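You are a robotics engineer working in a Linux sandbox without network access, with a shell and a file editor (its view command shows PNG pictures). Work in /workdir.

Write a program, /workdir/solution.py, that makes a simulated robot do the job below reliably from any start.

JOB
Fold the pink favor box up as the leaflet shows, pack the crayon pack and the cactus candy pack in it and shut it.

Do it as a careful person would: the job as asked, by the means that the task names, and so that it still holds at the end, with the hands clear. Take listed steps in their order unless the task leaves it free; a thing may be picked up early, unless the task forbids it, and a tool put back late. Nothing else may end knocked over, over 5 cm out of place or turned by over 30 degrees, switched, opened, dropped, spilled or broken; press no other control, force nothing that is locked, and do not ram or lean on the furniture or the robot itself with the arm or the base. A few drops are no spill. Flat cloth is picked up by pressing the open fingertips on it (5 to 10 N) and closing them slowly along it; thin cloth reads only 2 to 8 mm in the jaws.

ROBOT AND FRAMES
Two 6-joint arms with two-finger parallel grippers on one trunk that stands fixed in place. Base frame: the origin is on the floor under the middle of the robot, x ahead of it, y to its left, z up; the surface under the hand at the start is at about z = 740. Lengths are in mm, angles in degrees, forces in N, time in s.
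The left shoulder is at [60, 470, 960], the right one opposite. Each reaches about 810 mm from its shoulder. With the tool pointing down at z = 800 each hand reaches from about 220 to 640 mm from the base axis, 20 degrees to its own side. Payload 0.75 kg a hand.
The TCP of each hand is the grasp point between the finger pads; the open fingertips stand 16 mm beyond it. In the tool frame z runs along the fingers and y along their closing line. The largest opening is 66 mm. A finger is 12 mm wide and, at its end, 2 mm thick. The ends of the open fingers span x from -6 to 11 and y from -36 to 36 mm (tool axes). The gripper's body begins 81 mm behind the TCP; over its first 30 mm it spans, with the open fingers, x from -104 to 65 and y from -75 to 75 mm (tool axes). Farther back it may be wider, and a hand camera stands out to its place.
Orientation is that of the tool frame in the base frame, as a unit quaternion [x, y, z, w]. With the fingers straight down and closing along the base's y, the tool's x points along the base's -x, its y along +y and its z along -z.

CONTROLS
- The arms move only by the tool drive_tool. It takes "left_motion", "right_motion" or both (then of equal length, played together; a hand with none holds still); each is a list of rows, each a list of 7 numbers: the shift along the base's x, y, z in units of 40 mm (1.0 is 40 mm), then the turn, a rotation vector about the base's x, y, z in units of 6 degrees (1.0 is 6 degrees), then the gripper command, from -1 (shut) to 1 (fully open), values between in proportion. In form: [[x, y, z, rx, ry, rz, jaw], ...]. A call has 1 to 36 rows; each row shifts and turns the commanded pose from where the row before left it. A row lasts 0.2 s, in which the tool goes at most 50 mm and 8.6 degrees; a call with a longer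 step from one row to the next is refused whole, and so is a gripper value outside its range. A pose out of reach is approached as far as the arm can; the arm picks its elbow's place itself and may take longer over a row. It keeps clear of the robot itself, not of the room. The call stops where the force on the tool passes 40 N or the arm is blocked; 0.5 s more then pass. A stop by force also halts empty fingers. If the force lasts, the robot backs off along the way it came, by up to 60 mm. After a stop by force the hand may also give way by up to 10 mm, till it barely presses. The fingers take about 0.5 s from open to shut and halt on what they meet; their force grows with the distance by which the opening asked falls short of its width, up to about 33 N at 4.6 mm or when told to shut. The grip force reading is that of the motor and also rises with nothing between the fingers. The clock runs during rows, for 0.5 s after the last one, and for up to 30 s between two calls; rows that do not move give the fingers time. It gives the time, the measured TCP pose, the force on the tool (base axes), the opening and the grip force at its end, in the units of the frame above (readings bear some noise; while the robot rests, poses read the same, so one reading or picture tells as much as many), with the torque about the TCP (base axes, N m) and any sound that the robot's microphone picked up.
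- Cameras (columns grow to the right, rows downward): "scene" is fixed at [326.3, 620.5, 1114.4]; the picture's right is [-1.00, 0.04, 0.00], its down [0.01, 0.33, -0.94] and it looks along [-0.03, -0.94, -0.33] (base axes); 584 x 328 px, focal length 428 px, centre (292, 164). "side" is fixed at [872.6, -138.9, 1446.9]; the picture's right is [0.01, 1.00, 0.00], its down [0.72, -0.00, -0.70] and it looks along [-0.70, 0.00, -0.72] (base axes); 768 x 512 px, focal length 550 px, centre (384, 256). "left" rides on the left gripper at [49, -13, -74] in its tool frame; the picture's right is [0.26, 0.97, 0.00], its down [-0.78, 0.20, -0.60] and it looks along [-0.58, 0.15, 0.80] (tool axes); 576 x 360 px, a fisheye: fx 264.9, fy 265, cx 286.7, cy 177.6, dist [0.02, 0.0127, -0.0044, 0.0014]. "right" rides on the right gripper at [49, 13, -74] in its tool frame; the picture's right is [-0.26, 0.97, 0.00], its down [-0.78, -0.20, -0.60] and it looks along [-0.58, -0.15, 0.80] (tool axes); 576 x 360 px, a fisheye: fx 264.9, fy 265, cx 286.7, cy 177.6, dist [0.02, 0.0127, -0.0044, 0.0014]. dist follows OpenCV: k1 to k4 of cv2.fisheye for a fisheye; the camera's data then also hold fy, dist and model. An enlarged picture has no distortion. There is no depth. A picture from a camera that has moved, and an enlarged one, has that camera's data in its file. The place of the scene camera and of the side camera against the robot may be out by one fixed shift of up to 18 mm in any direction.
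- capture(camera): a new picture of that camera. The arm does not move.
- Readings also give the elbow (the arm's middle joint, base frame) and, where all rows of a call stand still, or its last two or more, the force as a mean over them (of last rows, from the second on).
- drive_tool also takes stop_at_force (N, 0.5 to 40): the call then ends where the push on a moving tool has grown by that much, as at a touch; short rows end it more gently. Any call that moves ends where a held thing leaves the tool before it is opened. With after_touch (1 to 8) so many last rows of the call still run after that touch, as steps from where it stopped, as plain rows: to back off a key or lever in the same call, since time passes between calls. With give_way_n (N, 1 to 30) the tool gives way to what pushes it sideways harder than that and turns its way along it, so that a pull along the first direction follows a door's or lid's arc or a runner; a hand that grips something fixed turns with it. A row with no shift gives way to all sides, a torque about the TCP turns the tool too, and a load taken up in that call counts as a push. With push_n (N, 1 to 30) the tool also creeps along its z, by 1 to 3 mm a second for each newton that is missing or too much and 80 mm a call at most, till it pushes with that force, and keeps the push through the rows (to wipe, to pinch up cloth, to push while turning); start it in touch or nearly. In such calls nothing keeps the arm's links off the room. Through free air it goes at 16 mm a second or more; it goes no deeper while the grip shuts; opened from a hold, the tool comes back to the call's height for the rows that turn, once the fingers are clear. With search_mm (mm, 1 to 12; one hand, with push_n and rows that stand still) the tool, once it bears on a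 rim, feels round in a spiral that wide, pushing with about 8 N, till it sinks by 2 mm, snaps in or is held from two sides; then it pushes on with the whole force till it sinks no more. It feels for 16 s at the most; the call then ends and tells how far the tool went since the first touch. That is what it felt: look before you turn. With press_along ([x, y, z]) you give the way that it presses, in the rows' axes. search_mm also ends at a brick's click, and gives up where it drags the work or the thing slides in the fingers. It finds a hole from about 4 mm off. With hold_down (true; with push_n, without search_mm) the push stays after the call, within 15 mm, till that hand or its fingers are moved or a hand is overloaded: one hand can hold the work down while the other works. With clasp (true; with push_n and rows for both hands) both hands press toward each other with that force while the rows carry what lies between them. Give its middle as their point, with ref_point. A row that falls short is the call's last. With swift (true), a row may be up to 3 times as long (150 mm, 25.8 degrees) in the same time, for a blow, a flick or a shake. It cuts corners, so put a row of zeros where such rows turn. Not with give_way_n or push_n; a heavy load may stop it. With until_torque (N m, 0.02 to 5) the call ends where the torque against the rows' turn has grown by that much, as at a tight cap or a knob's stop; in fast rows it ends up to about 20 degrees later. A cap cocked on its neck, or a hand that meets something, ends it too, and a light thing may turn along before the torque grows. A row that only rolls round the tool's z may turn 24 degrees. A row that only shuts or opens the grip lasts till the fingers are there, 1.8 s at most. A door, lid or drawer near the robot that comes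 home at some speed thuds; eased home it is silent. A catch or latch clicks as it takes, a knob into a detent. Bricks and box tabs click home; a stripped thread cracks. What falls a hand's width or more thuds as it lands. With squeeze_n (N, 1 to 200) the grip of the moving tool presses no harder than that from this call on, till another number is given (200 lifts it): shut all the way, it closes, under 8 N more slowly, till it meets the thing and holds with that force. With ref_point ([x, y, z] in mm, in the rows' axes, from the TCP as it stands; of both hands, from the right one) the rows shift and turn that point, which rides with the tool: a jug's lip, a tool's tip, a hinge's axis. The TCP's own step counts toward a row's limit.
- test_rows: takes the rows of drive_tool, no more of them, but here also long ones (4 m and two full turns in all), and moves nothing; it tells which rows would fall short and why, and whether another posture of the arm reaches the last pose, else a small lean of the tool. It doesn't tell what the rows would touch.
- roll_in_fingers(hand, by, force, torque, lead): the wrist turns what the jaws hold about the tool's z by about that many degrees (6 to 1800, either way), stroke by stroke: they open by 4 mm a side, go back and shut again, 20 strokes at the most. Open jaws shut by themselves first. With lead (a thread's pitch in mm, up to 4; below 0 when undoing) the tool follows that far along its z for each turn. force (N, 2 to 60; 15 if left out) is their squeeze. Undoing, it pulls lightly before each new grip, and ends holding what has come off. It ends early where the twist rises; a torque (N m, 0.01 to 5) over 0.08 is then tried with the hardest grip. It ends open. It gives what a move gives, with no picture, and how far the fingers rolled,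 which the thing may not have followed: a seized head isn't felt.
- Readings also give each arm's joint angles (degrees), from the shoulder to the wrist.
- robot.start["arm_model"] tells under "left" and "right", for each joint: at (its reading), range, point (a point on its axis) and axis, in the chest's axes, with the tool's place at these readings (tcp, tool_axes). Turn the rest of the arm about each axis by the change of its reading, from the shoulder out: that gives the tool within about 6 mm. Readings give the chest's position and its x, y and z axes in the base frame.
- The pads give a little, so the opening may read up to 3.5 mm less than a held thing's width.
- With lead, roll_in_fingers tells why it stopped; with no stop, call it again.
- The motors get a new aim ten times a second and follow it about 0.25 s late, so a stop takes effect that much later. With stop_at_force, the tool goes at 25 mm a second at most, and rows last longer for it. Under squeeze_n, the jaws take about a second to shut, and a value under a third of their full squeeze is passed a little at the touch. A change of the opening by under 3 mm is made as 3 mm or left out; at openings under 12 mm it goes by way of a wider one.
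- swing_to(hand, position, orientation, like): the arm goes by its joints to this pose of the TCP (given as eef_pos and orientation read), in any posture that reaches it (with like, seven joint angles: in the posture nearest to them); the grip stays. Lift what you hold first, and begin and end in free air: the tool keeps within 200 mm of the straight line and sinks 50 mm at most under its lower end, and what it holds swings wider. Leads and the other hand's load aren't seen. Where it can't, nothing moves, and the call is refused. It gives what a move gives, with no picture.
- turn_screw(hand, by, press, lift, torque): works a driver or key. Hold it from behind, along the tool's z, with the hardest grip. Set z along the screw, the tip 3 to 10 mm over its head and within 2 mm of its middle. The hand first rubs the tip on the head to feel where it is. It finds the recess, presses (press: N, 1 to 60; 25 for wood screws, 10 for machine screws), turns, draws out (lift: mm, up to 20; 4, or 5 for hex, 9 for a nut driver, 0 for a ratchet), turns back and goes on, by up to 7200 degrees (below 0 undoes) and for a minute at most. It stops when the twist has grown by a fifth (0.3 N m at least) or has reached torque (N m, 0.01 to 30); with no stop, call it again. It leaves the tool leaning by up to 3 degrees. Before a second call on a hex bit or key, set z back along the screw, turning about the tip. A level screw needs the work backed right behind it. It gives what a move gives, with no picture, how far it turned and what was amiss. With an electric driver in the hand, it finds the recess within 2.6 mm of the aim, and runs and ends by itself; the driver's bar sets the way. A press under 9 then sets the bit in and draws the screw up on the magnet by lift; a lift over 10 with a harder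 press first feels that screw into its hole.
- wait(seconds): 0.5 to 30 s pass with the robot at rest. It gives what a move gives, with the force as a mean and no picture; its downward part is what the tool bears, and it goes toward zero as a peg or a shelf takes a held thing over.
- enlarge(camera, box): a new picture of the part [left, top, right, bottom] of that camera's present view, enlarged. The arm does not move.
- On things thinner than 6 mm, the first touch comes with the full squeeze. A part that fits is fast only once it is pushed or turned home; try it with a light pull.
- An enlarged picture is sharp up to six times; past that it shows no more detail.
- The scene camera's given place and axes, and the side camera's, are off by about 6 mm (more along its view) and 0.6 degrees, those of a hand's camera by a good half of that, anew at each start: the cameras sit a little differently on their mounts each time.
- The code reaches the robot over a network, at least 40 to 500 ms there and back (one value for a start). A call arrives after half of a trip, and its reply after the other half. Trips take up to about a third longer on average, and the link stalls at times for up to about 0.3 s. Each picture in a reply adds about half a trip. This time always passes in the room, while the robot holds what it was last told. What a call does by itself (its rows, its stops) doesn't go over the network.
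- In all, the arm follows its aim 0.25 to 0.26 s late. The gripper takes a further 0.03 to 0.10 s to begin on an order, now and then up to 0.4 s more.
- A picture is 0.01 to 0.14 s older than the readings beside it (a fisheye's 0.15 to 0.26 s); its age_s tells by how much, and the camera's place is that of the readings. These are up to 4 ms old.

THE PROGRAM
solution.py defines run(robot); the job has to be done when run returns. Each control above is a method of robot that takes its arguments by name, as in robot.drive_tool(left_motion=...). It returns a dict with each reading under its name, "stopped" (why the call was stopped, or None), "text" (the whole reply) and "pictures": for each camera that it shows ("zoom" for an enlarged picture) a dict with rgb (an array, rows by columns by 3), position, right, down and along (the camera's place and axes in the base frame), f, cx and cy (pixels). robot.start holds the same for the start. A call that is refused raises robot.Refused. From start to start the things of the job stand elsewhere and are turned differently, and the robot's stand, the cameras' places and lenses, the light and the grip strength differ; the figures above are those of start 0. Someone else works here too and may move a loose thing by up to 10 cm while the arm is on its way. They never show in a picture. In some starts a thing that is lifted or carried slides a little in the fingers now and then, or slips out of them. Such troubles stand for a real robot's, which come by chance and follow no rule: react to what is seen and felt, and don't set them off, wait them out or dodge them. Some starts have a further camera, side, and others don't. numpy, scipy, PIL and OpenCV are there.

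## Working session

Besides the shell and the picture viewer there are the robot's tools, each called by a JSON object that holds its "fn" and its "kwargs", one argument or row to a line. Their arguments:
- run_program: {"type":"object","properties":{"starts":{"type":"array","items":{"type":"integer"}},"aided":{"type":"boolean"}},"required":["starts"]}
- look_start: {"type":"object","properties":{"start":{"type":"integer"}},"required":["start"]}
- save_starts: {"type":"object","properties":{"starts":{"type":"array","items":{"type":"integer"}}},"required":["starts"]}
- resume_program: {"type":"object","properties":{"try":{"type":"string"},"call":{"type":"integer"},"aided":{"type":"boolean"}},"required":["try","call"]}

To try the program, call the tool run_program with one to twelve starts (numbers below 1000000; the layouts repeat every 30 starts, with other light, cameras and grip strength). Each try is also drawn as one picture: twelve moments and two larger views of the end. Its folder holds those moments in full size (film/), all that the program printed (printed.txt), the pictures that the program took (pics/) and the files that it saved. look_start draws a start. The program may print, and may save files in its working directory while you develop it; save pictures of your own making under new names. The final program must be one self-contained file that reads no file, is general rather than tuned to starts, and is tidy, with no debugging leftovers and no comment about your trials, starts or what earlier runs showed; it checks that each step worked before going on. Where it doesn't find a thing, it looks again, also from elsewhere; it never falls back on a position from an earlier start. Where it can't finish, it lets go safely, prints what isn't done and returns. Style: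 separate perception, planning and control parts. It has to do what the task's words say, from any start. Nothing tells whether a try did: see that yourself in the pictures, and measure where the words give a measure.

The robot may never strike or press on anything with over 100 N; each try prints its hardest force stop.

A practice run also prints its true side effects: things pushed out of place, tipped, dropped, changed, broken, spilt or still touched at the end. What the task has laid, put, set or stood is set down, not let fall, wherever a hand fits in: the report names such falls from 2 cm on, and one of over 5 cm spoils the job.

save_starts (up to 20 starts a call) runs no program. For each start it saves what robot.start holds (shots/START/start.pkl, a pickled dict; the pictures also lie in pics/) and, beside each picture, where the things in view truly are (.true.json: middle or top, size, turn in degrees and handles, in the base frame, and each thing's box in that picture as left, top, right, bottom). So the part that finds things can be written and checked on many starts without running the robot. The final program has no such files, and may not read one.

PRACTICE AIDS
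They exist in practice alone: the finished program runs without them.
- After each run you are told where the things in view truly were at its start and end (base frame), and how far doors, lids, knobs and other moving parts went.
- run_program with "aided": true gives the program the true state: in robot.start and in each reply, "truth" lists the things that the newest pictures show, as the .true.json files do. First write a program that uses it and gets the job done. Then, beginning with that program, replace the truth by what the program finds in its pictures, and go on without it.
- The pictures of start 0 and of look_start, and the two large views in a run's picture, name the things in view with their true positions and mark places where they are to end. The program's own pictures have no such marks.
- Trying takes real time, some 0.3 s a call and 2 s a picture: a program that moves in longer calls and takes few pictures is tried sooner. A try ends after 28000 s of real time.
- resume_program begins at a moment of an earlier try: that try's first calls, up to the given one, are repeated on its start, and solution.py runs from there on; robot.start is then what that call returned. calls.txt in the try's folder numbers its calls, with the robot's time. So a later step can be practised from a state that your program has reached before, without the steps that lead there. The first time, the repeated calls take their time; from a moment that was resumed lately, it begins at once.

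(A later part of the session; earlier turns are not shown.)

View /workdir/tmp/end090.png

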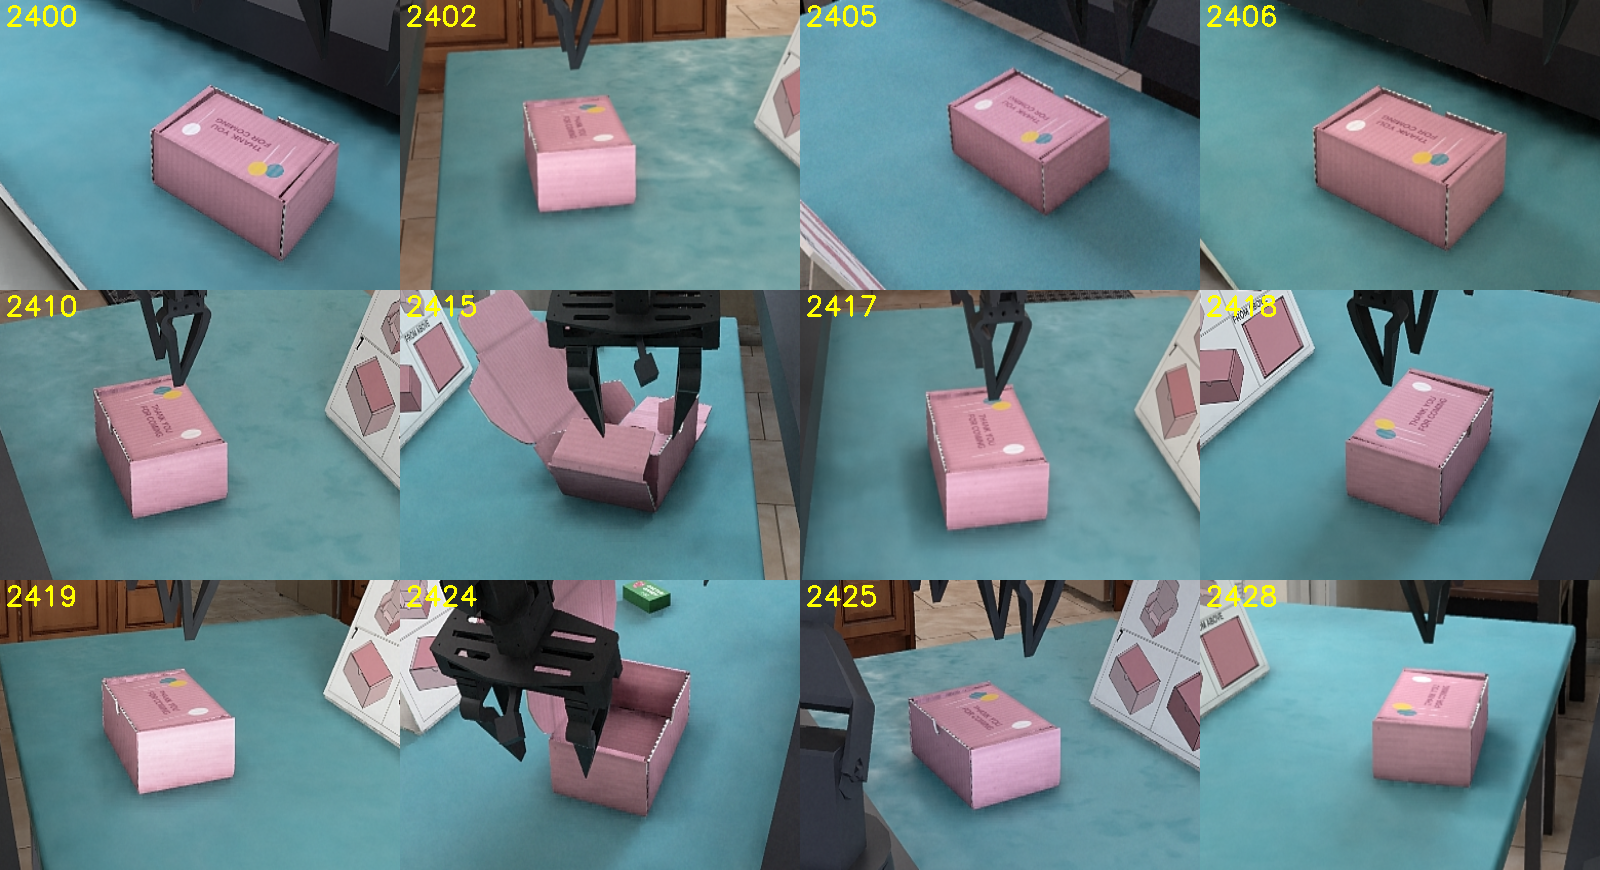

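View /workdir/runs/090_start2415/film.png

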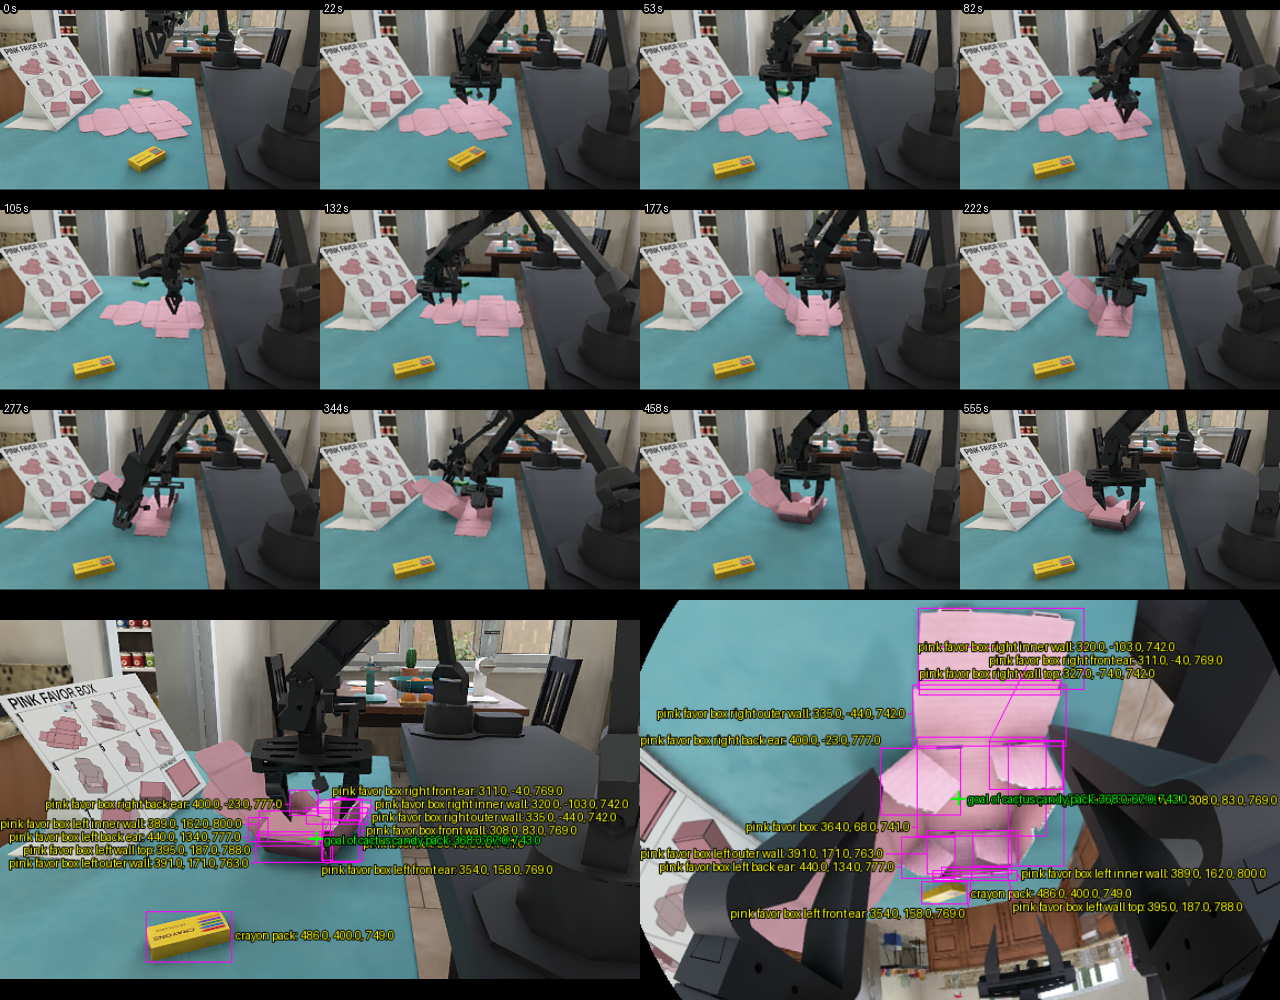

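View /workdir/runs/090_start2424/film.png

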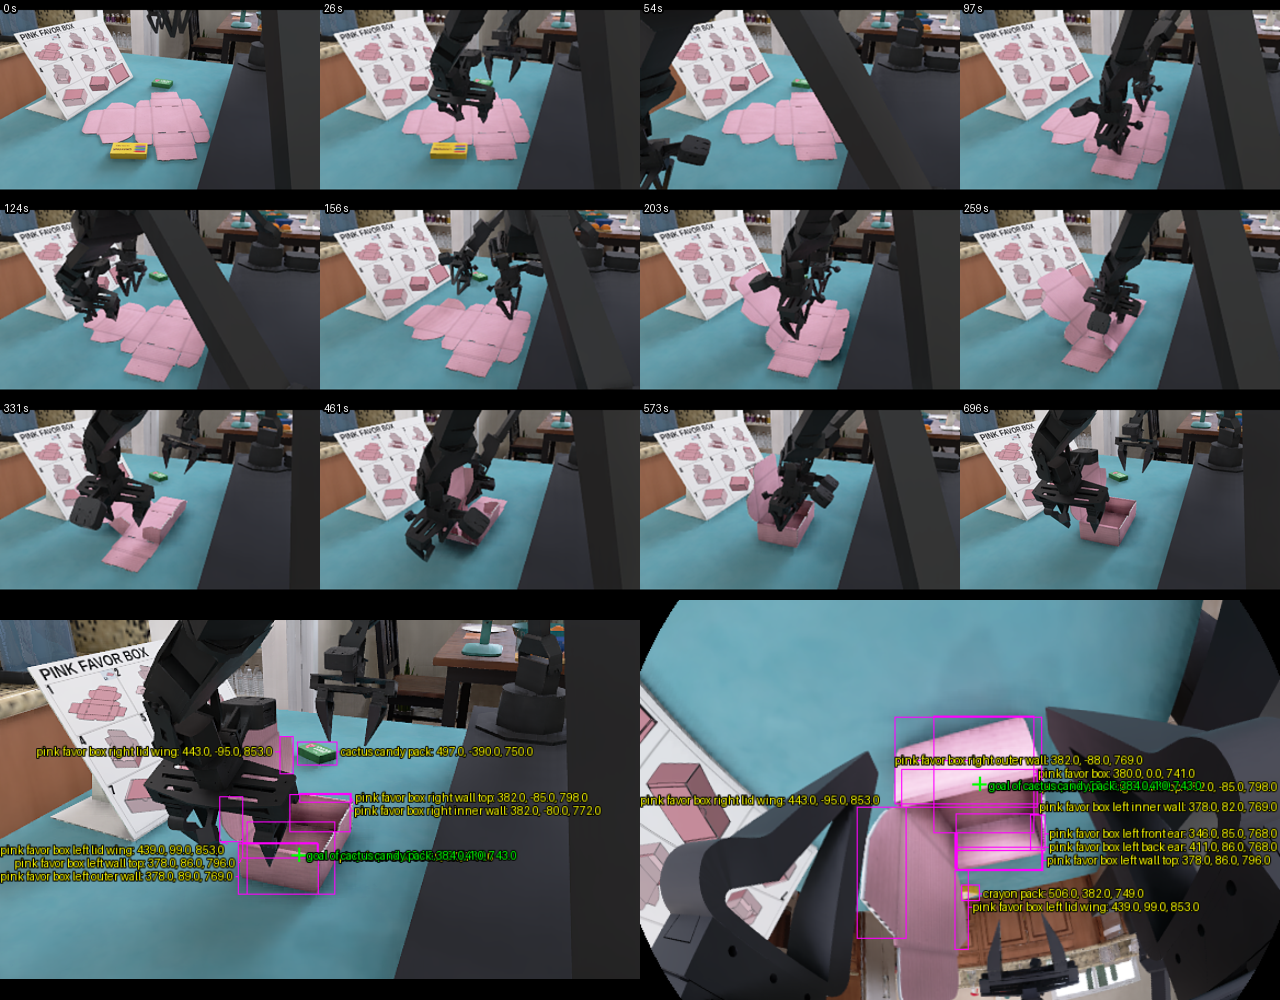

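```bash
cd /workdir; cat src/c_control.py; ls runs/090_start2415; sed -n 185,283p runs/090_start2415/calls.txt | cut -c1-170
```

```text
# =============================================================================
# Control
# =============================================================================

class Setback(Exception):
    """A step did not go as planned."""


class Key:
    """A waypoint for the middle of a hand's fingertips. What is left out stays as it is.

    `force` is a push to be kept up, `rows` a fixed duration; with `swing` the
    wrist turns by its joints and not by the shortest way.
    """

    def __init__(self, hand, position=None, axes=None, opening=None, speed=150, force=None, rows=None, swing=False):
        self.hand, self.position, self.axes, self.opening, self.force = hand, position, axes, opening, force
        self.speed, self.rows, self.swing = speed, rows, swing


class Arm:
    """Turns true fingertip poses into rows, making up for the joints' errors, friction and softness."""

    STIFFNESS = np.array([120, 330, 300, 30, 55, 20.0])  # N m per radian
    WORTH_TRIMMING = np.array([0.07, 0.07, 0.1, 0.4, 0.25, 0.6])

    def __init__(self, hand, reply, tracker):
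        self.hand, self.tracker = hand, tracker
        self.sent_opening, self.pressing = OPEN, False
        self.heading = np.zeros(6)
        # How far the command leads the reading: friction and sag of each joint, and an offset of the pose.
        self.lag = np.r_[0.15, 0.9, 0.5, 0.15, 0.2, 0.15, 0, -0.07, 0, 0, 0, 0, np.zeros(6)]
        self.lag_covariance = np.diag(np.r_[0.1, 0.25, 0.2, 0.1, 0.1, 0.1, 0, 0.04, 0.06, 0.3, 0.3, 0, [0] * 6] ** 2)
        self.read(reply)
        self.restart()

    def read(self, reply):
        tool = Rotation.from_quat(reply[self.hand + "_orientation"]).as_matrix()
        self.joints = arm_joints(self.hand, reply[self.hand + "_eef_pos"] + TIP * tool[:, 2], tool,
                                 np.delete(reply[self.hand + "_joint angles"], 2))
        self.width = reply[self.hand + "_grip_width"]
        self.load = np.linalg.norm(reply[self.hand + "_contact_force"])

    def restart(self):
        """Take the measured pose as the commanded one, as the robot does after a stop."""
        self.sent = self._tcp(self.joints)
        self.stay()
        self.lag[12:], self.lag_covariance[12:], self.lag_covariance[:, 12:] = 0, 0, 0
        self.lag_covariance[12:, 12:] = np.diag([12, 12, 25, 0.4, 0.4, 0.4])

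    def stay(self):
        """Drop the rows that were not sent and aim at where the hand is."""
        self.command, self.opening, self.target = self.sent, self.sent_opening, self.joints
        self.force, self.residue = np.zeros(3), np.zeros(6)

    def confirm(self, rows):
        """Note the rows that the robot has played."""
        for row in np.array(rows):
            self.sent, self.sent_opening = self._advance(self.sent, row), (row[6] + 1) * OPEN / 2

    @staticmethod
    def _advance(pose, row):
        return pose[0] + 40 * row[:3], rotation(6 * row[3:6]) @ pose[1]

    def _tcp(self, joints):
        tip, tool = arm_chain(self.hand, joints)[:2]
        return tip - TIP * tool[:, 2], tool

    def _error(self, joints):
        return self.tracker.joint_error(self.hand, joints, self.heading)

    def aim(self):
        """Where the fingertips are meant to be, and the tool's axes there."""
        return arm_chain(self.hand, self.target + self._error(self.target))[:2]

    def pose(self):
        """Where the fingertips truly are, and the tool's axes there."""
        return arm_chain(self.hand, self.joints + self._error(self.joints))[:2]

    def miss(self):
        return self.pose()[0] - self.aim()[0]

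    def _swing(self, start, tool, end, end_tool):
        """Tool axes along a straight way on which the wrist's joints turn evenly."""
        first, last = arm_joints(self.hand, start, tool), arm_joints(self.hand, end, end_tool)
        count = int(np.abs(last - first).max() / 15) + 1
        for share in np.arange(1, count + 1) / count:
            joints = first + (last - first) * share
            for _ in range(4):
                tip, _, axes, places = arm_chain(self.hand, joints)
                slope = np.cross(axes[:3], tip - places[:3])
                miss = start + (end - start) * share - tip
                joints[:3] += np.degrees(np.linalg.solve(slope @ slope.T + 400 * np.eye(3), slope @ miss))
            yield share, arm_chain(self.hand, joints)[1]

    def path(self, keys):
        """One pose for each row of a smooth way through the keys."""
        position, tool = self.aim()
        times, values, tools = [0.0], [np.r_[position, self.opening, self.force]], [tool]
        for key in keys:
            start, end = values[-1], values[-1].copy()
            for part, value in ((slice(0, 3), key.position), (3, key.opening), (slice(4, 7), key.force)):
                if value is not None:
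                    end[part] = value
            end_tool = tools[-1] if key.axes is None else key.axes
            turns = list(self._swing(start[:3], tools[-1], end[:3], end_tool)) if key.swing else [(1, end_tool)]
            for share, tool in turns:
                step = start + (end - start) * share - values[-1]
                times.append(times[-1] + (key.rows or max(
                    0.02, np.linalg.norm(step[:3]) / (0.2 * key.speed), abs(step[3]) / 20,
                    np.linalg.norm(step[4:]) / 14, np.linalg.norm(rotation_vector(tool @ tools[-1].T)) / 7)))
                values.append(values[-1] + step)
                tools.append(tool)
        pace = np.ones(int(np.ceil(times[-1] + 2.6)))
        pace[0], pace[-3:] = 0.5, (0.55, 0.27, 0.08)
        poses = []
        for time in np.cumsum(pace) / pace.sum() * times[-1]:
            i = min(np.searchsorted(times, time), len(times) - 1) - 1
            share = (time - times[i]) / (times[i + 1] - times[i])
            poses.append((values[i] + (values[i + 1] - values[i]) * share,
                          rotation(rotation_vector(tools[i + 1] @ tools[i].T) * share) @ tools[i]))
        return poses

    def row(self, values, tool):
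        """The row that leads to the next pose of a path."""
        joints = arm_joints(self.hand, values[:3], tool, self.target)
        nearly = joints - self._error(self.target)
        step = joints - self._error(nearly) - self.target
        self.heading = np.clip(self.heading + step / 0.15, -1, 1)
        self.residue *= np.exp(-np.abs(step).max() / 12)
        self.target, self.opening, self.force = joints - self._error(nearly), values[3], values[4:]
        self.pressing = self.force.any()
        tip, _, axes, places = arm_chain(self.hand, joints)
        flex = np.degrees(np.cross(axes, tip - places) @ self.force / 1000 / self.STIFFNESS)
        lead = self.lag[:6] * self.heading + self.lag[6:12] * gravity_torque(self.hand, joints) + self.residue
        position, tool = self._tcp(np.clip(self.target + lead + flex, JOINT_LOW + 2, JOINT_HIGH - 2))
        shift = np.round((position + self.lag[12:15] - self.command[0]) / 40, 2)
        turn = np.round(rotation_vector(rotation(self.lag[15:]) @ tool @ self.command[1].T) / 6, 2)
        row = np.r_[shift, turn, np.clip(2 * self.opening / OPEN - 1, -1, 1)]
        self.command = self._advance(self.command, row)
        return row

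    def learn(self):
        """Update the lag from where the arm has come to rest in free air."""
        position, tool = self._tcp(self.joints)
        axes, places = arm_chain(self.hand, self.joints)[2:]
        slope = np.r_[np.radians(np.cross(axes, position - places)).T, axes.T]
        lead = np.r_[self.command[0] - position, rotation_vector(self.command[1] @ tool.T)]
        design = np.c_[slope * self.heading, slope * gravity_torque(self.hand, self.joints), np.eye(6)]
        noise = slope @ np.diag(np.square([0.15, 0.4, 0.3, 0.6, 0.6, 0.6])) @ slope.T + 0.05 * np.eye(6)
        cross = self.lag_covariance @ design.T
        gain = cross @ np.linalg.inv(design @ cross + noise)
        self.lag += gain @ (lead - design @ self.lag)
        self.lag_covariance -= gain @ cross.T
        self.residue = np.linalg.solve(slope.T @ slope + 0.01 * np.eye(6), slope.T @ (lead - design @ self.lag))

    def trim(self):
        """Turn round the joints that have gone too far."""
        miss = self.target - self.joints
        back = (np.abs(miss) > self.WORTH_TRIMMING) & (np.sign(miss) != self.heading)
        self.heading[back], self.residue[back] = np.sign(miss[back]), 0


class Driver:
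    """Moves both arms and takes pictures."""

    ROWS_PER_CALL = 36
    # Card has slid in the jaws, or a hand has come to the edge of the margin round the base.
    HARMLESS = r"held thing|body; short by 1?\d\.\d mm"

    def __init__(self, robot, tracker):
        self.robot = robot
        self.arms = {hand: Arm(hand, robot.start, tracker) for hand in SIDE}
        self.scene = Picture("scene", robot.start["pictures"]["scene"])
        self.heard = ""

    def _rows(self, paths):
        """Rows along the paths, and for each row the number of its pose."""
        rows, numbers = {hand: [] for hand in paths}, []
        for i in range(max(map(len, paths.values()))):
            step = {hand: self.arms[hand].row(*path[min(i, len(path) - 1)]) for hand, path in paths.items()}
            parts = 1 + int(max(max(np.linalg.norm(r[:3]) / 1.2, np.linalg.norm(r[3:6]) / 1.39) for r in step.values()))
            numbers += [i] * parts
            for hand, row in step.items():
                for part in np.diff(np.round(np.linspace(np.zeros(6), row[:6], parts + 1), 2), axis=0):
                    rows[hand].append(np.round(np.r_[part, row[6]], 2).tolist())
        return rows, numbers

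    def _send(self, rows, options):
        """Play one call's rows; returns how many were played, and why not all of them."""
        try:
            reply = self.robot.drive_tool(**{hand + "_motion": rows[hand] for hand in rows}, **options)
        except self.robot.Refused as refusal:
            return 0, f"a move was refused: {refusal}"
        self.heard += str(reply.get("heard") or "")
        short = {hand: f"{name} in {reply[name]}"
                 for hand in SIDE for name in reply if f"{hand} hand out of reach" in name}
        reason = reply["stopped"] or "; ".join(short.values())
        last = re.search(r"row (\d+)", reason)
        played = int(last.group(1)) if last else self.ROWS_PER_CALL
        for hand, arm in self.arms.items():
            arm.read(reply)
            arm.confirm(rows.get(hand, [])[:played])
            if reply["stopped"] or hand in short:
                arm.restart()
        return played, reason

    def _play(self, paths, options, stops=3):
        """Follow the paths, and take them up again after a few stops that do no harm."""
        rows, numbers = self._rows(paths)
        holds = {hand: arm.path([Key(hand)]) for hand, arm in self.arms.items() if hand not in paths}
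        for first in range(0, len(numbers), self.ROWS_PER_CALL):
            played, reason = self._send({hand: rows[hand][first:][:self.ROWS_PER_CALL] for hand in rows}, options)
            if reason:
                for hand in paths:
                    self.arms[hand].stay()
                if not stops:
                    raise Setback(reason)
                done = numbers[min(first + played, len(numbers)) - 1]
                rest = {**holds, **{hand: path[done + 1:] + 3 * path[-1:] for hand, path in paths.items()}}
                if not re.search(self.HARMLESS, reason):
                    self._play(self._ease(rest, reason), options, stops - 1)
                self._play(rest, options, stops - 1)
                return

    def _ease(self, paths, reason):
        """Lighten the push of an overloaded hand, and return gentle ways back to the paths."""
        pushing = [hand for hand in SIDE if f"({hand} hand): the force" in reason and paths[hand][0][0][4:].any()]
        if not pushing:
            raise Setback(reason)
        for hand in pushing:
            paths[hand] = [(np.r_[values[:4], 0.7 * values[4:]], tool) for values, tool in paths[hand]]
        return {hand: self.arms[hand].path([Key(hand, values[:3], tool, speed=60), Key(hand, force=values[4:])])
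                for hand, ((values, tool), *_) in paths.items()}

    def move(self, *keys, free=False, exact=False, **options):
        """Move the hands through their keys. With `free` they end in free air; `exact` then trims the miss."""
        hands = [hand for hand in SIDE if any(key.hand == hand for key in keys)]
        self._play({hand: self.arms[hand].path([key for key in keys if key.hand == hand]) for hand in hands}, options)
        for hand in hands if free or exact else []:
            self.arms[hand].learn()
        off = [hand for hand in hands if exact and np.linalg.norm(self.arms[hand].miss()) > 2]
        if off:
            for hand in off:
                self.arms[hand].trim()
            self.move(*map(Key, off))

    def press(self, hands, force, height=2 * HALF_CARD):
        """Lower the fingertips onto a level surface and keep pressing on it."""
        arms, keys = [self.arms[hand] for hand in hands], []
        for arm in arms:
            position, tool = arm.aim()
            position[2] = TABLE + height + abs(tool[2, 1]) * arm.opening / 2 + 5 * abs(tool[2, 0])
            keys += [Key(arm.hand, position, speed=50), Key(arm.hand, rows=1), Key(arm.hand, force=-force * UP)]
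        self.move(*keys)
        keys = [Key(arm.hand, arm.aim()[0] + arm.miss() * UP, speed=50) for arm in arms if arm.miss()[2] < -3]
        if keys:
            self.move(*keys)

    def picture(self, hand, data=None):
        arm = self.arms[hand]
        return Picture(hand, data or self.robot.capture(camera=hand)["pictures"][hand],
                       (arm.joints.copy(), arm.heading.copy()))

    def scene_picture(self, point, radius):
        """The scene camera's view of what lies within `radius` of a point."""
        ray = (point - self.scene.position) @ self.scene.axes
        middle, half = self.scene.pixels(ray[None])[0], radius * self.scene.focal * (1, 0.7) / ray[2]
        size = np.array(self.scene.table.shape[::-1])
        box = np.r_[np.clip(middle - half, 0, size - 40), np.clip(middle + half, 40, size)]
        return Picture("scene", self.robot.enlarge(camera="scene", box=box.astype(int).tolist())["pictures"]["zoom"])
calls.txt
film
film.png
pics
printed.txt
solution.py
185 345.4 s enlarge
186 347.4 s drive_tool
187 348.8 s drive_tool
188 353.2 s drive_tool
189 356.3 s drive_tool
190 364.9 s drive_tool
191 366.0 s drive_tool
192 366.3 s capture
193 366.7 s capture
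194 367.2 s enlarge
195 371.8 s drive_tool
196 372.1 s capture
197 372.5 s capture
198 373.0 s enlarge
199 375.0 s drive_tool
200 376.8 s drive_tool
201 378.8 s drive_tool
202 381.0 s drive_tool
203 383.2 s drive_tool
204 387.4 s drive_tool
205 390.1 s drive_tool
206 395.3 s drive_tool
207 395.6 s capture
208 396.1 s capture
209 396.5 s enlarge
210 398.4 s drive_tool
211 402.4 s drive_tool
212 410.3 s drive_tool
213 414.9 s drive_tool
214 415.2 s capture
215 415.7 s capture
216 416.1 s enlarge
217 418.1 s drive_tool
218 419.4 s drive_tool
219 424.2 s drive_tool
220 426.8 s drive_tool
221 429.1 s drive_tool
222 431.9 s drive_tool
223 434.9 s drive_tool
224 435.2 s capture
225 435.7 s capture
226 436.2 s enlarge
227 443.3 s drive_tool
228 443.6 s capture
229 444.1 s capture
230 444.5 s enlarge
231 449.6 s drive_tool
232 451.1 s drive_tool
233 453.4 s drive_tool
234 456.8 s drive_tool
235 458.3 s drive_tool
236 461.1 s drive_tool
237 462.6 s drive_tool
238 465.6 s drive_tool
239 465.9 s capture
240 466.3 s capture
241 466.8 s enlarge
242 471.5 s drive_tool
243 472.9 s drive_tool
244 475.1 s drive_tool
245 476.9 s drive_tool
246 480.4 s drive_tool
247 481.8 s drive_tool
248 484.8 s drive_tool
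249 486.3 s drive_tool
250 489.1 s drive_tool
251 489.4 s capture
252 489.8 s capture
253 490.2 s enlarge
254 495.7 s drive_tool
255 497.1 s drive_tool
256 499.4 s drive_tool
257 502.6 s drive_tool
258 504.1 s drive_tool
259 507.0 s drive_tool
260 508.4 s drive_tool
261 511.5 s drive_tool
262 511.8 s capture
263 512.2 s capture
264 512.7 s enlarge
265 517.3 s drive_tool
266 518.7 s drive_tool
267 520.9 s drive_tool
268 524.1 s drive_tool
269 525.6 s drive_tool
270 528.4 s drive_tool
271 529.8 s drive_tool
272 532.8 s drive_tool
273 533.0 s capture
274 533.5 s capture
275 534.0 s enlarge
276 538.8 s drive_tool
277 540.2 s drive_tool
278 542.5 s drive_tool
279 545.9 s drive_tool
280 547.2 s drive_tool
281 550.1 s drive_tool
282 551.5 s drive_tool
283 554.5 s drive_tool
```

```bash
cd /workdir && cat tools/dev.py tools/build.py tmp/press.py
```

```text
# ---------------- dev hooks (never in the final program)
import pickle, base64, sys, time, zlib, copy, traceback
np.set_printoptions(precision=1, suppress=True, linewidth=200)
LOGF=open('log.txt','w')
def log(*a): print(*a,file=LOGF,flush=True)
def f0(v): return ','.join(str(int(round(x))) for x in v)
SHORT={n:{'front':'F','back':'B','lid':'L','tuck':'T'}.get(n) or ''.join(w[0] for w in n.split()) for n in HINGES}
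def true_name(n):
    return 'pink favor box '+{'front':'front wall','back':'back wall','tuck':'tuck flap'}.get(n,n).replace('outer','outer wall').replace('inner','inner wall').replace(' top',' wall top').replace(' wing',' lid wing')
class Spy:
    def __init__(s,r): s.r=r; s.start=r.start; s.Refused=r.Refused; s.n=0; s.T={}; s.last=r.start; s.shown={}; s.t=0; s.note(r.start)
    def note(s,x):
        s.T.update({t['name']:t for t in x.get('truth') or []}); s.t=x.get('time_s',s.t)
    def __getattr__(s,name):
        def call(**kw):
            try: x=getattr(s.r,name)(**kw)
            except s.Refused as e: log('  !! REFUSED',str(e)[:200]); raise
            s.n+=1; s.note(x)
            if 'left_eef_pos' in x:
                s.last=x
                ex={k:v for k,v in x.items() if v and not k.startswith(('left_','right_','chest','time','text','truth','stops so','stopped in','pictures')) and 'allow' not in k}
                if ex: log('  !!',str(ex)[:150])
            return x
        return call
    def box(s):
        b=s.T.get('pink favor box'); return None if b is None else np.array([*b['centre'][:2],(b['yaw']+270)%360-180])
    def folds(s): return {n:s.T[true_name(n)]['now'] for n in HINGES if true_name(n) in s.T}
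    def changes(s):
        o=[];v={SHORT[n]:np.array([a]) for n,a in s.folds().items()}
        if s.box() is not None: v['box']=s.box(); v['tilt']=np.array([s.T['pink favor box']['tilt']])
        for n in ('crayon pack','cactus candy pack'):
            if n in s.T: v[n[:3]]=np.array([*s.T[n]['centre'],s.T[n]['yaw'],s.T[n]['tilt']])
        for k,a in v.items():
            if np.abs(a-s.shown.get(k,0)).max()>1.5: o.append(f'{k}={f0(a)}'); s.shown[k]=a
        return ' '.join(o)
def where():
    f=sys._getframe(2)
    while f.f_code.co_name in('move','press','approach','look','_move','<listcomp>'): f=f.f_back
    return f'{f.f_code.co_name[:11]}+{f.f_lineno-f.f_code.co_firstlineno}'
def inbox(tk,p,h): x,y,a=tk.place(); return (p-[x,y,TABLE])@rot_z(a)*[1,SIDE[h],1]
_m0=Driver.move
def _move(s,*keys,**kw):
    inner=sys._getframe(1).f_code is _m0.__code__
    try: _m0(s,*keys,**kw)
    finally:
        if not inner:
            o=[]
            for h,a in s.arms.items():
                if any(k.hand==h for k in keys):
                    R=rot_z(a.tracker.place()[2])*[1,SIDE[h],1];F=np.array(s.robot.last[h+'_contact_force'])
                    o.append(f'{h[0]} {f0(inbox(a.tracker,a.pose()[0],h))} e{f0(a.miss()@R)}'+(f' F{f0(F@R)}' if np.linalg.norm(F)>20 else '')+(f' w{a.width}' if abs(a.width-a.opening)>(1.4 if a.opening<60 else 3) else ''))
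            log(f'#{s.robot.n} {where()}',*o,'|',s.robot.changes())
Driver.move=_move
Tracker.spread=lambda s,name:np.sqrt(np.diag(s.covariance)[s.FOLDS][HINGES.index(name)])
LOOKS=[];SPY=[None]
_u0=Tracker.update
def _update(s,pictures,*a,**k):
    spy=SPY[0];rec=dict(n=spy.n,where=where(),before=copy.deepcopy({x:y for x,y in s.__dict__.items() if x!='blank'}),args=(a,k),truth=(spy.box(),spy.folds()),T=dict(spy.T),
        pics=[(p.camera,{**{x:y for x,y in p.data.items() if x!='rgb'},'png':cv2.imencode('.png',np.asarray(p.data['rgb'],np.uint8))[1]},p.posture) for p in pictures])
    tips=lambda:[inbox(s,arm_chain(p.camera,p.posture[0]+s.joint_error(p.camera,*p.posture))[0],p.camera) for p in pictures if p.posture is not None]
    t0=tips(); r=_u0(s,pictures,*a,**k); pickle.dump(rec,open(f'look{spy.n:03d}.pkl','wb'))
    o=[f'{SHORT[n]}={s.fold(n):.0f}~{s.spread(n):.0f}'+(f'({spy.folds()[n]:.0f})' if n in spy.folds() else '') for i,n in enumerate(HINGES)
       if abs(s.fold(n)-rec['before']['state'][6+i])>3 or rec['before']['covariance'][6+i,6+i]>100 or abs(s.fold(n)-spy.folds().get(n,s.fold(n)))>6]
    log(f'  LOOK{spy.n} {r[0]:.0f}/{r[1]:.2f}','d',*[f0(b-c) for b,c in zip(tips(),t0)],'box',f0(s.place()-(0 if spy.box() is None else spy.box())),*o,'|',spy.changes())
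    return r
Tracker.update=_update
def snapshot(job):
    plain=lambda o,skip:{k:v for k,v in o.__dict__.items() if k not in skip}
    return dict(job=plain(job,('tracker','driver','hands','left','right','both')),tracker=plain(job.tracker,('blank',)),
        arms={h:plain(a,('tracker',)) for h,a in job.driver.arms.items()},driver=plain(job.driver,('robot','arms','scene')),n=job.driver.robot.n,
        last={k:v for k,v in job.driver.robot.last.items() if k.startswith(('left_','right_'))},scene={k:v for k,v in job.driver.scene.data.items() if k!='rgb'},size=job.driver.scene.table.shape)
_i0,_s0,_r0=Job.__init__,Job.steps,run
def _init(job,robot):
    _i0(job,robot)
    if BLOB:
        d=BLOB; job.__dict__.update(d['job']); job.tracker.__dict__.update(d['tracker']); job.driver.__dict__.update(d['driver']); robot.n=d['n']
        for h,a in job.driver.arms.items(): a.__dict__.update(d['arms'][h])
class Halt(BaseException): pass
def _steps(job):
    def wrap(i,f):
        def g(*a):
            spy=job.driver.robot
            if SETBACKS[0]>MAXSET: raise Halt
            pickle.dump(dict(snapshot(job),step=i),open(f'ck{spy.n:03d}.pkl','wb')); log(f'== {i} {f.__name__} call {spy.n} t={spy.t:.0f} real={time.time()-T0:.0f}')
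            if i>LAST: raise Halt
            try: f(*a)
            except Setback as e:
                log('  SETBACK',str(e)[:90]); print(i,f.__name__,str(e)[:60]); SETBACKS[0]+=1
                if SETBACKS[0]>MAXSET: pickle.dump(dict(snapshot(job),step=i),open(f'ck{spy.n:03d}.pkl','wb')); raise Halt
                raise
        return g
    return [(w,wrap(i,f),*a) for i,(w,f,*a) in enumerate(_s0(job))][BLOB['step'] if BLOB else 0:]
Job.__init__,Job.steps=_init,_steps
T0=time.time();SETBACKS=[0]
def run(robot):
    spy=SPY[0]=Spy(robot)
    if BLOB: spy.last=spy.start={**BLOB['last'],'pictures':{'scene':dict(BLOB['scene'],rgb=np.zeros((*BLOB['size'],3),np.uint8))}}
    try: _r0(spy)
    except Halt: pass
    except Exception: log(traceback.format_exc()); print('CRASH')
    log(f'END t={spy.t:.0f} real={time.time()-T0:.0f}',spy.changes())
# build.py final | build.py dev [last_step] [max_setbacks] [checkpoint.pkl]
import sys,glob,base64,zlib
src=''.join(open(f).read() for f in sorted(glob.glob('/workdir/src/*.py')))
if sys.argv[1]=='dev':
    a=sys.argv[2:]+[None]*3
    src+=open('/workdir/tools/dev.py').read()+f'LAST={a[0] or 99}\nMAXSET={a[1] or 99}\n'
    src+='BLOB='+(f'pickle.loads(zlib.decompress(base64.b64decode({base64.b64encode(zlib.compress(open(a[2],"rb").read()))!r})))' if a[2] else 'None')+'\n'
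compile(src,'s','exec');open('/workdir/solution.py','w').write(src)
import glob,re,sys
rows=[]
for f in sorted(glob.glob('runs/*/log.txt')):
    if f[5:8]<(sys.argv[1] if len(sys.argv)>1 else '062'): continue
    st={'lt':None,'rt':None}; pre=None
    for line in open(f):
        before=dict(st)
        for k in st:
            m=re.search(r'\| .*\b'+k+r'=(-?\d+)',line)
            if m and line.startswith('#'): st[k]=int(m.group(1))
        m=re.match(r'#\d+ lock_side\+(\d+) ([lr]) (-?\d+),(-?\d+),(-?\d+) e(\S+) ?(F\S+)?',line)
        if m and m.group(1)=='7': pre=m.group(4)
        if m and m.group(1)=='8':
            k=m.group(2)+'t'
            rows.append((m.group(2),abs(int(m.group(4))),abs(int(pre)),int(m.group(5)),before[k],st[k],m.group(7),f.split('/')[1]))
from itertools import groupby
for (h,v),g in groupby(sorted(rows,key=lambda r:r[:2]),key=lambda r:r[:2]):
    print(h,v,' '.join(f'{r[5]}(z{r[3]})' for r in g))
```

```bash
cd /workdir; ls runs/090_start2415/pics | tail -50 | tr '\n' ' '; echo; sed -n 255,325p runs/090_start2424/calls.txt | awk '{printf "%s:%s:%s ", $1,$2,substr($4,1,3)}'; echo; ls runs/090_start2424/pics | tail -50 | tr '\n' ' '
```

```text
237_zoom.json 237_zoom.png 247_left.json 247_left.png 248_right.json 248_right.png 249_zoom.json 249_zoom.png 255_left.json 255_left.png 256_right.json 256_right.png 257_zoom.json 257_zoom.png 266_left.json 266_left.png 267_right.json 267_right.png 268_zoom.json 268_zoom.png 270_left.json 270_left.png 271_right.json 271_right.png 272_zoom.json 272_zoom.png 282_left.json 282_left.png 283_right.json 283_right.png 284_zoom.json 284_zoom.png 295_left.json 295_left.png 296_right.json 296_right.png 297_zoom.json 297_zoom.png 307_left.json 307_left.png 308_right.json 308_right.png 309_zoom.json 309_zoom.png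 318_left.json 318_left.png 319_right.json 319_right.png 320_zoom.json 320_zoom.png 
255:539.6:dri 256:543.8:dri 257:546.5:dri 258:553.7:dri 259:554.1:cap 260:554.9:cap 261:555.6:enl 262:557.9:dri 263:559.4:dri 264:564.4:dri 265:567.2:dri 266:569.6:dri 267:572.5:dri 268:575.7:dri 269:576.1:cap 270:576.8:cap 271:577.5:enl 272:583.5:dri 273:583.9:cap 274:584.6:cap 275:585.3:enl 276:590.4:dri 277:592.7:dri 278:596.1:dri 279:597.6:dri 280:600.6:dri 281:602.1:dri 282:605.1:dri 283:605.5:cap 284:606.2:cap 285:606.9:enl 286:612.1:dri 287:614.5:dri 288:617.8:dri 289:619.4:dri 290:622.6:dri 291:624.2:dri 292:627.1:dri 293:627.6:cap 294:628.3:cap 295:629.0:enl 296:633.2:dri 297:634.8:dri 298:637.2:dri 299:640.5:dri 300:642.1:dri 301:645.1:dri 302:646.6:dri 303:649.7:dri 304:650.2:cap 305:650.9:cap 306:651.5:enl 307:656.8:dri 308:658.3:dri 309:660.7:dri 310:664.0:dri 311:665.6:dri 312:668.6:dri 313:670.1:dri 314:673.1:dri 315:673.5:cap 316:674.2:cap 317:674.8:enl 318:679.6:dri 319:681.2:dri 320:683.5:dri 321:686.9:dri 322:688.5:dri 323:691.6:dri 324:693.2:dri 325:696.2:dri 
283_zoom.json 283_zoom.png 290_left.json 290_left.png 291_right.json 291_right.png 292_zoom.json 292_zoom.png 302_left.json 302_left.png 303_right.json 303_right.png 304_zoom.json 304_zoom.png 313_left.json 313_left.png 314_right.json 314_right.png 315_zoom.json 315_zoom.png 317_left.json 317_left.png 318_right.json 318_right.png 319_zoom.json 319_zoom.png 328_left.json 328_left.png 329_right.json 329_right.png 330_zoom.json 330_zoom.png 338_left.json 338_left.png 339_right.json 339_right.png 340_zoom.json 340_zoom.png 350_left.json 350_left.png 351_right.json 351_right.png 352_zoom.json 352_zoom.png 362_left.json 362_left.png 363_right.json 363_right.png 364_zoom.json 364_zoom.png 
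```

```bash
cd /workdir && sed -n '/^class Tracker/,/^def find_stand/p' src/b_perception.py
```

```text
class Tracker:
    """A Kalman filter over the box's pose and folds and the errors of the arms and cameras."""

    POSE, FOLDS, SCENE = slice(0, 6), slice(6, 22), slice(82, 88)
    JOINTS = {"left": slice(22, 46), "right": slice(52, 76)}  # offset, sag, slack and drift of each joint
    MOUNT = {"left": slice(46, 52), "right": slice(76, 82)}
    DRIFT = np.array([0.1, 0.1, 0.1, 0.2, 0.2, 0.2])
    RESTING = np.array([0.3, 0.15, 0.15])  # spread of the floor's height and tilts on the table

    def __init__(self):
        self.blank = Blank()
        arm = [1, 1.5, 2, 3, 3, 3] + [0, 0.15, 0.4, 1, 1, 0] + [0.25] * 6 + [*self.DRIFT] + [3] * 3 + [0.4] * 3
        self.state = np.r_[330.0, np.zeros(87)]  # the first views are centred within easy reach
        self.covariance = np.diag(np.r_[20, 20, self.RESTING, 5, [0.1] * 16, arm, arm, [7] * 3, [0.6] * 3] ** 2)
        self.seen_at = {}

    # ---- what is known

    def box(self, state=None):
        """Origin and axes of the box, with its small height and tilt."""
        x, y, z, roll, pitch, yaw = (self.state if state is None else state)[self.POSE]
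        return np.array([x, y, TABLE + z]), rotation([roll, pitch, 0]) @ rot_z(yaw)

    def place(self):
        """x, y and yaw of the box."""
        return self.state[[0, 1, 5]]

    def frames(self, state):
        return panel_frames(dict(zip(HINGES, state[self.FOLDS])), *self.box(state))

    def fold(self, name):
        return self.state[self.FOLDS][HINGES.index(name)]

    def folds(self):
        return dict(zip(HINGES, self.state[self.FOLDS]))

    @staticmethod
    def _joint_terms(hand, joints, heading):
        return np.hstack([np.eye(6), np.diag(gravity_torque(hand, joints)), np.diag(heading), np.eye(6)])

    def joint_error(self, hand, joints, heading):
        """True minus read joint angles; `heading` is the way each joint last moved."""
        return self._joint_terms(hand, joints, heading) @ self.state[self.JOINTS[hand]]

    def camera(self, picture, state=None):
        """True place and axes of a picture's camera, and its twist per unit of each state."""
        state = self.state if state is None else state
        twists, degree = np.zeros((len(state), 6)), np.radians(1)
        if picture.posture is None:
            error = state[self.SCENE]
            eye, axes = picture.position + error[:3], rotation(error[3:]) @ picture.axes
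            own, frame = self.SCENE, np.eye(3)
        else:
            hand, (joints, heading) = picture.camera, picture.posture
            terms, own = self._joint_terms(hand, joints, heading), self.MOUNT[hand]
            read_tip, read_tool = arm_chain(hand, joints)[:2]
            tip, frame, joint_axes, places = arm_chain(hand, joints + terms @ state[self.JOINTS[hand]])
            eye = tip + frame @ ((picture.position - read_tip) @ read_tool + state[own][:3])
            axes = frame @ rotation(state[own][3:]) @ read_tool.T @ picture.axes
            twists[self.JOINTS[hand]] = degree * terms.T @ np.c_[joint_axes, np.cross(places, joint_axes)]
        twists[own] = np.block([[np.zeros((3, 3)), frame.T], [degree * frame.T, degree * np.cross(eye, frame.T)]])
        return eye, axes, twists

    def on_plane(self, picture, pixels, height):
        """Where the rays of these pixels meet the level `height` above the table."""
        eye, axes, _ = self.camera(picture)
        rays = picture.rays(pixels) @ axes.T
        return (eye + rays * ((TABLE + height - eye[2]) / np.minimum(rays[:, 2:], -0.02)))[:, :2]

    # ---- what is expected

    def _reset(self, index, value, spread):
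        self.covariance[index], self.covariance[:, index] = 0, 0
        self.state[index], self.covariance[index, index] = value, np.square(spread)

    def expect(self, folds, spread=12.0):
        """Forget what was known of these folds and assume the given angles."""
        for name, angle in folds.items():
            self._reset(self.FOLDS.start + HINGES.index(name), angle, spread)

    def expect_place(self, x, y, yaw):
        self._reset([0, 1, 5], [x, y, yaw], [12, 12, 5])

    def _age(self, pictures, slide):
        """Widen what may have changed since the last look."""
        self.covariance[[0, 1, 5], [0, 1, 5]] += np.square([slide, slide, slide / 3])
        if slide:
            self._reset([2, 3, 4], 0, self.RESTING * min(slide, 4))
            self.covariance[self.FOLDS, self.FOLDS] += np.diag(np.where(self.state[self.FOLDS] > 4, 1.0, 0.01))
        for picture in pictures:
            if picture.posture is not None:
                hand, joints = picture.camera, picture.posture[0]
                kept = np.exp(-np.abs(joints - self.seen_at.get(hand, joints)).max() / 30 - 0.1)
                drift = np.arange(self.JOINTS[hand].stop - 6, self.JOINTS[hand].stop)
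                self.state[drift] *= kept
                self.covariance[drift] *= kept
                self.covariance[:, drift] *= kept
                self.covariance[drift, drift] += (1 - kept ** 2) * self.DRIFT ** 2
                self.seen_at[hand] = joints

    # ---- what is seen

    def sight_fingers(self, picture):
        """Correct a hand camera's mount by where its open fingertips appear."""
        hand = picture.camera
        tip, tool = arm_chain(hand, picture.posture[0])[:2]
        found = 0
        for s in (1, -1):
            corners = np.array([(x, s * (OPEN / 2 + y), z) for z, xs, ys in
                                ((0, (-2, 8), (0, 2)), (-16, (-8.1, 12.4), (2.2, 8.4))) for x in xs for y in ys])
            corners = (tip + corners @ tool.T - picture.position) @ picture.axes
            shift = picture.fingertip_shift(corners)
            if shift is not None:
                point, axes = corners[:4].mean(axis=0, keepdims=True), tool.T @ picture.axes
                moves = np.r_[axes, np.radians(np.cross(axes, point))]
                design = np.zeros((2, len(self.state)))
                design[:, self.MOUNT[hand]] = (picture.pixels(point - moves) - picture.pixels(point)).T
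                cross = self.covariance @ design.T
                gain = cross @ np.linalg.inv(design @ cross + 0.8 ** 2 * np.eye(2))
                self.state += gain @ (shift - design @ self.state)
                self.covariance -= gain @ cross.T
                found += 1
        return found == 2

    def find_blank(self, pictures):
        """Search the whole table for the flat blank: the best place at each turn is tried till its outline fits."""
        views, state, covariance = self._views(pictures), self.state, self.covariance

        def mismatch(place):
            trial = state.copy()
            trial[[0, 1, 5]] = place
            return self._mismatch(views, trial)

        def best(xs, ys, yaw):
            return min(product(xs, ys, [yaw]), key=mismatch)

        coarse = [best(range(220, 461, 60), range(-240, 241, 60), yaw) for yaw in range(-60, 61, 15)]
        fine = [best((x - 20, x, x + 20), (y - 20, y, y + 20), yaw) for x, y, yaw in coarse]
        fits = [(GOOD_FIT, state, covariance)]
        for place in sorted(fine, key=mismatch):
            self.state, self.covariance = state.copy(), covariance.copy()
            self._reset([0, 1, 5], place, [30, 30, 6])
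            fits.append((self.update(pictures, 0)[1], self.state, self.covariance))
            if fits[-1][0] > 0.9:
                break
        share, self.state, self.covariance = max(fits, key=lambda fit: fit[0])
        return share > GOOD_FIT

    def _views(self, pictures):
        views = []
        for picture in pictures:
            eye, axes, _ = self.camera(picture)
            distance = np.clip(np.linalg.norm(eye - self.box()[0]), 150, 900)
            views.append((eye, picture.grid_rays @ axes.T, picture.grid_card,
                          (picture.spacing * distance / picture.focal[0]) ** 2))
        return views

    def _mismatch(self, views, state):
        """Area in which card is seen where the model has none, or table where it has."""
        frames = self.frames(state)
        return sum(area * np.count_nonzero(self.blank.hits(frames, eye, rays) != card)
                   for eye, rays, card, area in views)

    def _search(self, pictures):
        """Coarse search by area over the box's place and its uncertain folds."""
        views, spread = self._views(pictures), np.sqrt(np.diag(self.covariance))
        steps = {0: 8, 1: 8, 5: 3}
        steps.update({i: 10 for i in range(self.FOLDS.start, self.FOLDS.stop) if spread[i] > 7})

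        def cost(state):
            surprise = np.log1p(((state - self.state) / (spread + 3))[:self.FOLDS.stop] ** 2).sum()
            return self._mismatch(views, state) + 150 * surprise

        state, lowest = self.state.copy(), cost(self.state)
        for _ in range(6):
            before = lowest
            for index, step in steps.items():
                values = state[index] + step * np.array([-8, -4, -2, -1, 1, 2, 4, 8])
                if index >= self.FOLDS.start:
                    values = np.arange(-90 if "front ear" in HINGES[index - self.FOLDS.start] else 0, 171, step)
                for value in values:
                    trial = state.copy()
                    trial[index] = value
                    price = cost(trial)
                    if price < lowest:
                        state, lowest = trial, price
            if lowest > before - 300:
                break
        return state

    def _match(self, picture, state):
        """Distances (mm) of the seen outline from the model's, their derivatives, and each one's length."""
        eye, axes, twists = self.camera(picture, state)
        frames = self.frames(state)
        points, normals, hinges = self.blank.silhouette(frames, eye)
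        rays = picture.edge_rays @ axes.T
        ranges = np.linalg.norm(points - eye, axis=1)
        weight = 25 / np.median(ranges)
        near = cKDTree(np.c_[unit(points - eye), weight * normals]).query(
            np.c_[rays, weight * picture.edge_normals @ axes.T])[1]
        points, normals, hinges, ranges = points[near], normals[near], hinges[near], ranges[near]
        origin, degree = self.box(state)[0], np.radians(1)
        twists = -twists
        twists[:3, 3:] = np.eye(3)
        twists[3:6] = degree * np.c_[np.eye(3), np.cross(origin, np.eye(3))]
        twists[self.FOLDS] = [-degree * np.r_[frames[n][1][:, 1], np.cross(frames[n][0], frames[n][1][:, 1])]
                              for n in HINGES]
        design = np.c_[np.cross(points, normals), normals] @ twists.T
        design[:, self.FOLDS] *= hinges
        gaps = eye + rays * ranges[:, None] - points
        errors = (gaps * normals).sum(axis=1)
        apart = np.maximum(np.abs(errors), np.linalg.norm(gaps, axis=1) - 2)
        aligned = (normals * (picture.edge_normals @ axes.T)).sum(axis=1) > 0.7
        return errors, apart, design, ranges / picture.focal[0] * aligned

    def update(self, pictures, slide=5.0):
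        """Fit the model to pictures taken after the box may have slid by about `slide`.

        Returns the length of outline that fits and its share of the outline seen near the box.
        """
        pictures = [p for p in pictures if len(p.edge_rays) > 20]
        self._age(pictures, slide)
        if not pictures:
            return 0.0, 0.0
        state = self._search(pictures) if slide else self.state.copy()
        self.covariance += np.diag((state - self.state) ** 2)
        prior = np.linalg.inv(self.covariance + 1e-9 * np.eye(len(state)))
        for widest in (20, 12, 8, 5, 3, 2, 1, 0, 0):
            information, pull, fitting, seen = prior.copy(), prior @ (self.state - state), 0.0, 1e-6
            for picture in pictures:
                errors, apart, design, lengths = self._match(picture, state)
                noise = 0.5 + 0.3 * lengths
                scale = 2 * noise + np.minimum(widest, np.sqrt(((design @ self.covariance) * design).sum(axis=1)))
                weights = lengths / 20 / noise ** 2 / (1 + (apart / scale) ** 2) ** 2 / (1 + widest)
                information += design.T @ (design * weights[:, None])
                pull += design.T @ (errors * weights)
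                fitting += lengths[apart < 3 * noise].sum()
                seen += lengths[apart < 70].sum()
            state = state + np.linalg.solve(information, pull)
        if fitting / seen >= GOOD_FIT:
            self.state, self.covariance = state, np.linalg.inv(information)
        return fitting, fitting / seen


def find_pack(tracker, picture, name):
    """Middle, heading and misfit (mm) of a pack that lies on the table, or None."""
    _, length, width, height = PACKS[name]
    found = []
    for contour in picture.pack_outlines(name):
        foot, top = (cv2.convexHull(tracker.on_plane(picture, contour[:, 0], z).astype(np.float32))
                     for z in (0, height))
        if len(foot) < 4 or not 1000 < cv2.contourArea(foot) < 20000:
            continue
        area, common = cv2.intersectConvexConvex(foot, top)
        if area > 1000:
            middle, (a, b), angle = cv2.minAreaRect(common)
            misfit = abs(max(a, b) - length) + abs(min(a, b) - width)
            if 150 < middle[0] < 800 and abs(middle[1]) < 650 and misfit < 45:
                found.append((np.array(middle), angle + (90 if b > a else 0), misfit))
    return min(found, key=lambda pack: pack[2], default=None)


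def area_in_box(tracker, picture, name):
    """How much of a pack's colour (square mm) is seen between the box's walls."""
    origin, axes = tracker.box()
    eye, view, _ = tracker.camera(picture)
    grid = np.mgrid[-52:53:2, -78:79:2, 0:1].reshape(3, -1).T + PACKS[name][3] * UP
    pixels = picture.pixels((origin + grid @ axes.T - eye) @ view)
    return 4 * np.count_nonzero(map_coordinates(picture.packs[name].astype(np.uint8), pixels.T[::-1], order=0))


def find_table_edge(tracker, picture):
    """How far the table is seen to reach toward the robot (x)."""
    rows, columns = np.nonzero(grow(shrink(picture.table & (picture.rgb[:, :, 1] > 70), 9), 9))
    points = tracker.on_plane(picture, np.c_[columns, rows], 0)
    return points[np.abs(points[:, 1]) < 350, 0].min(initial=np.inf)


def find_stand(tracker, picture):
```

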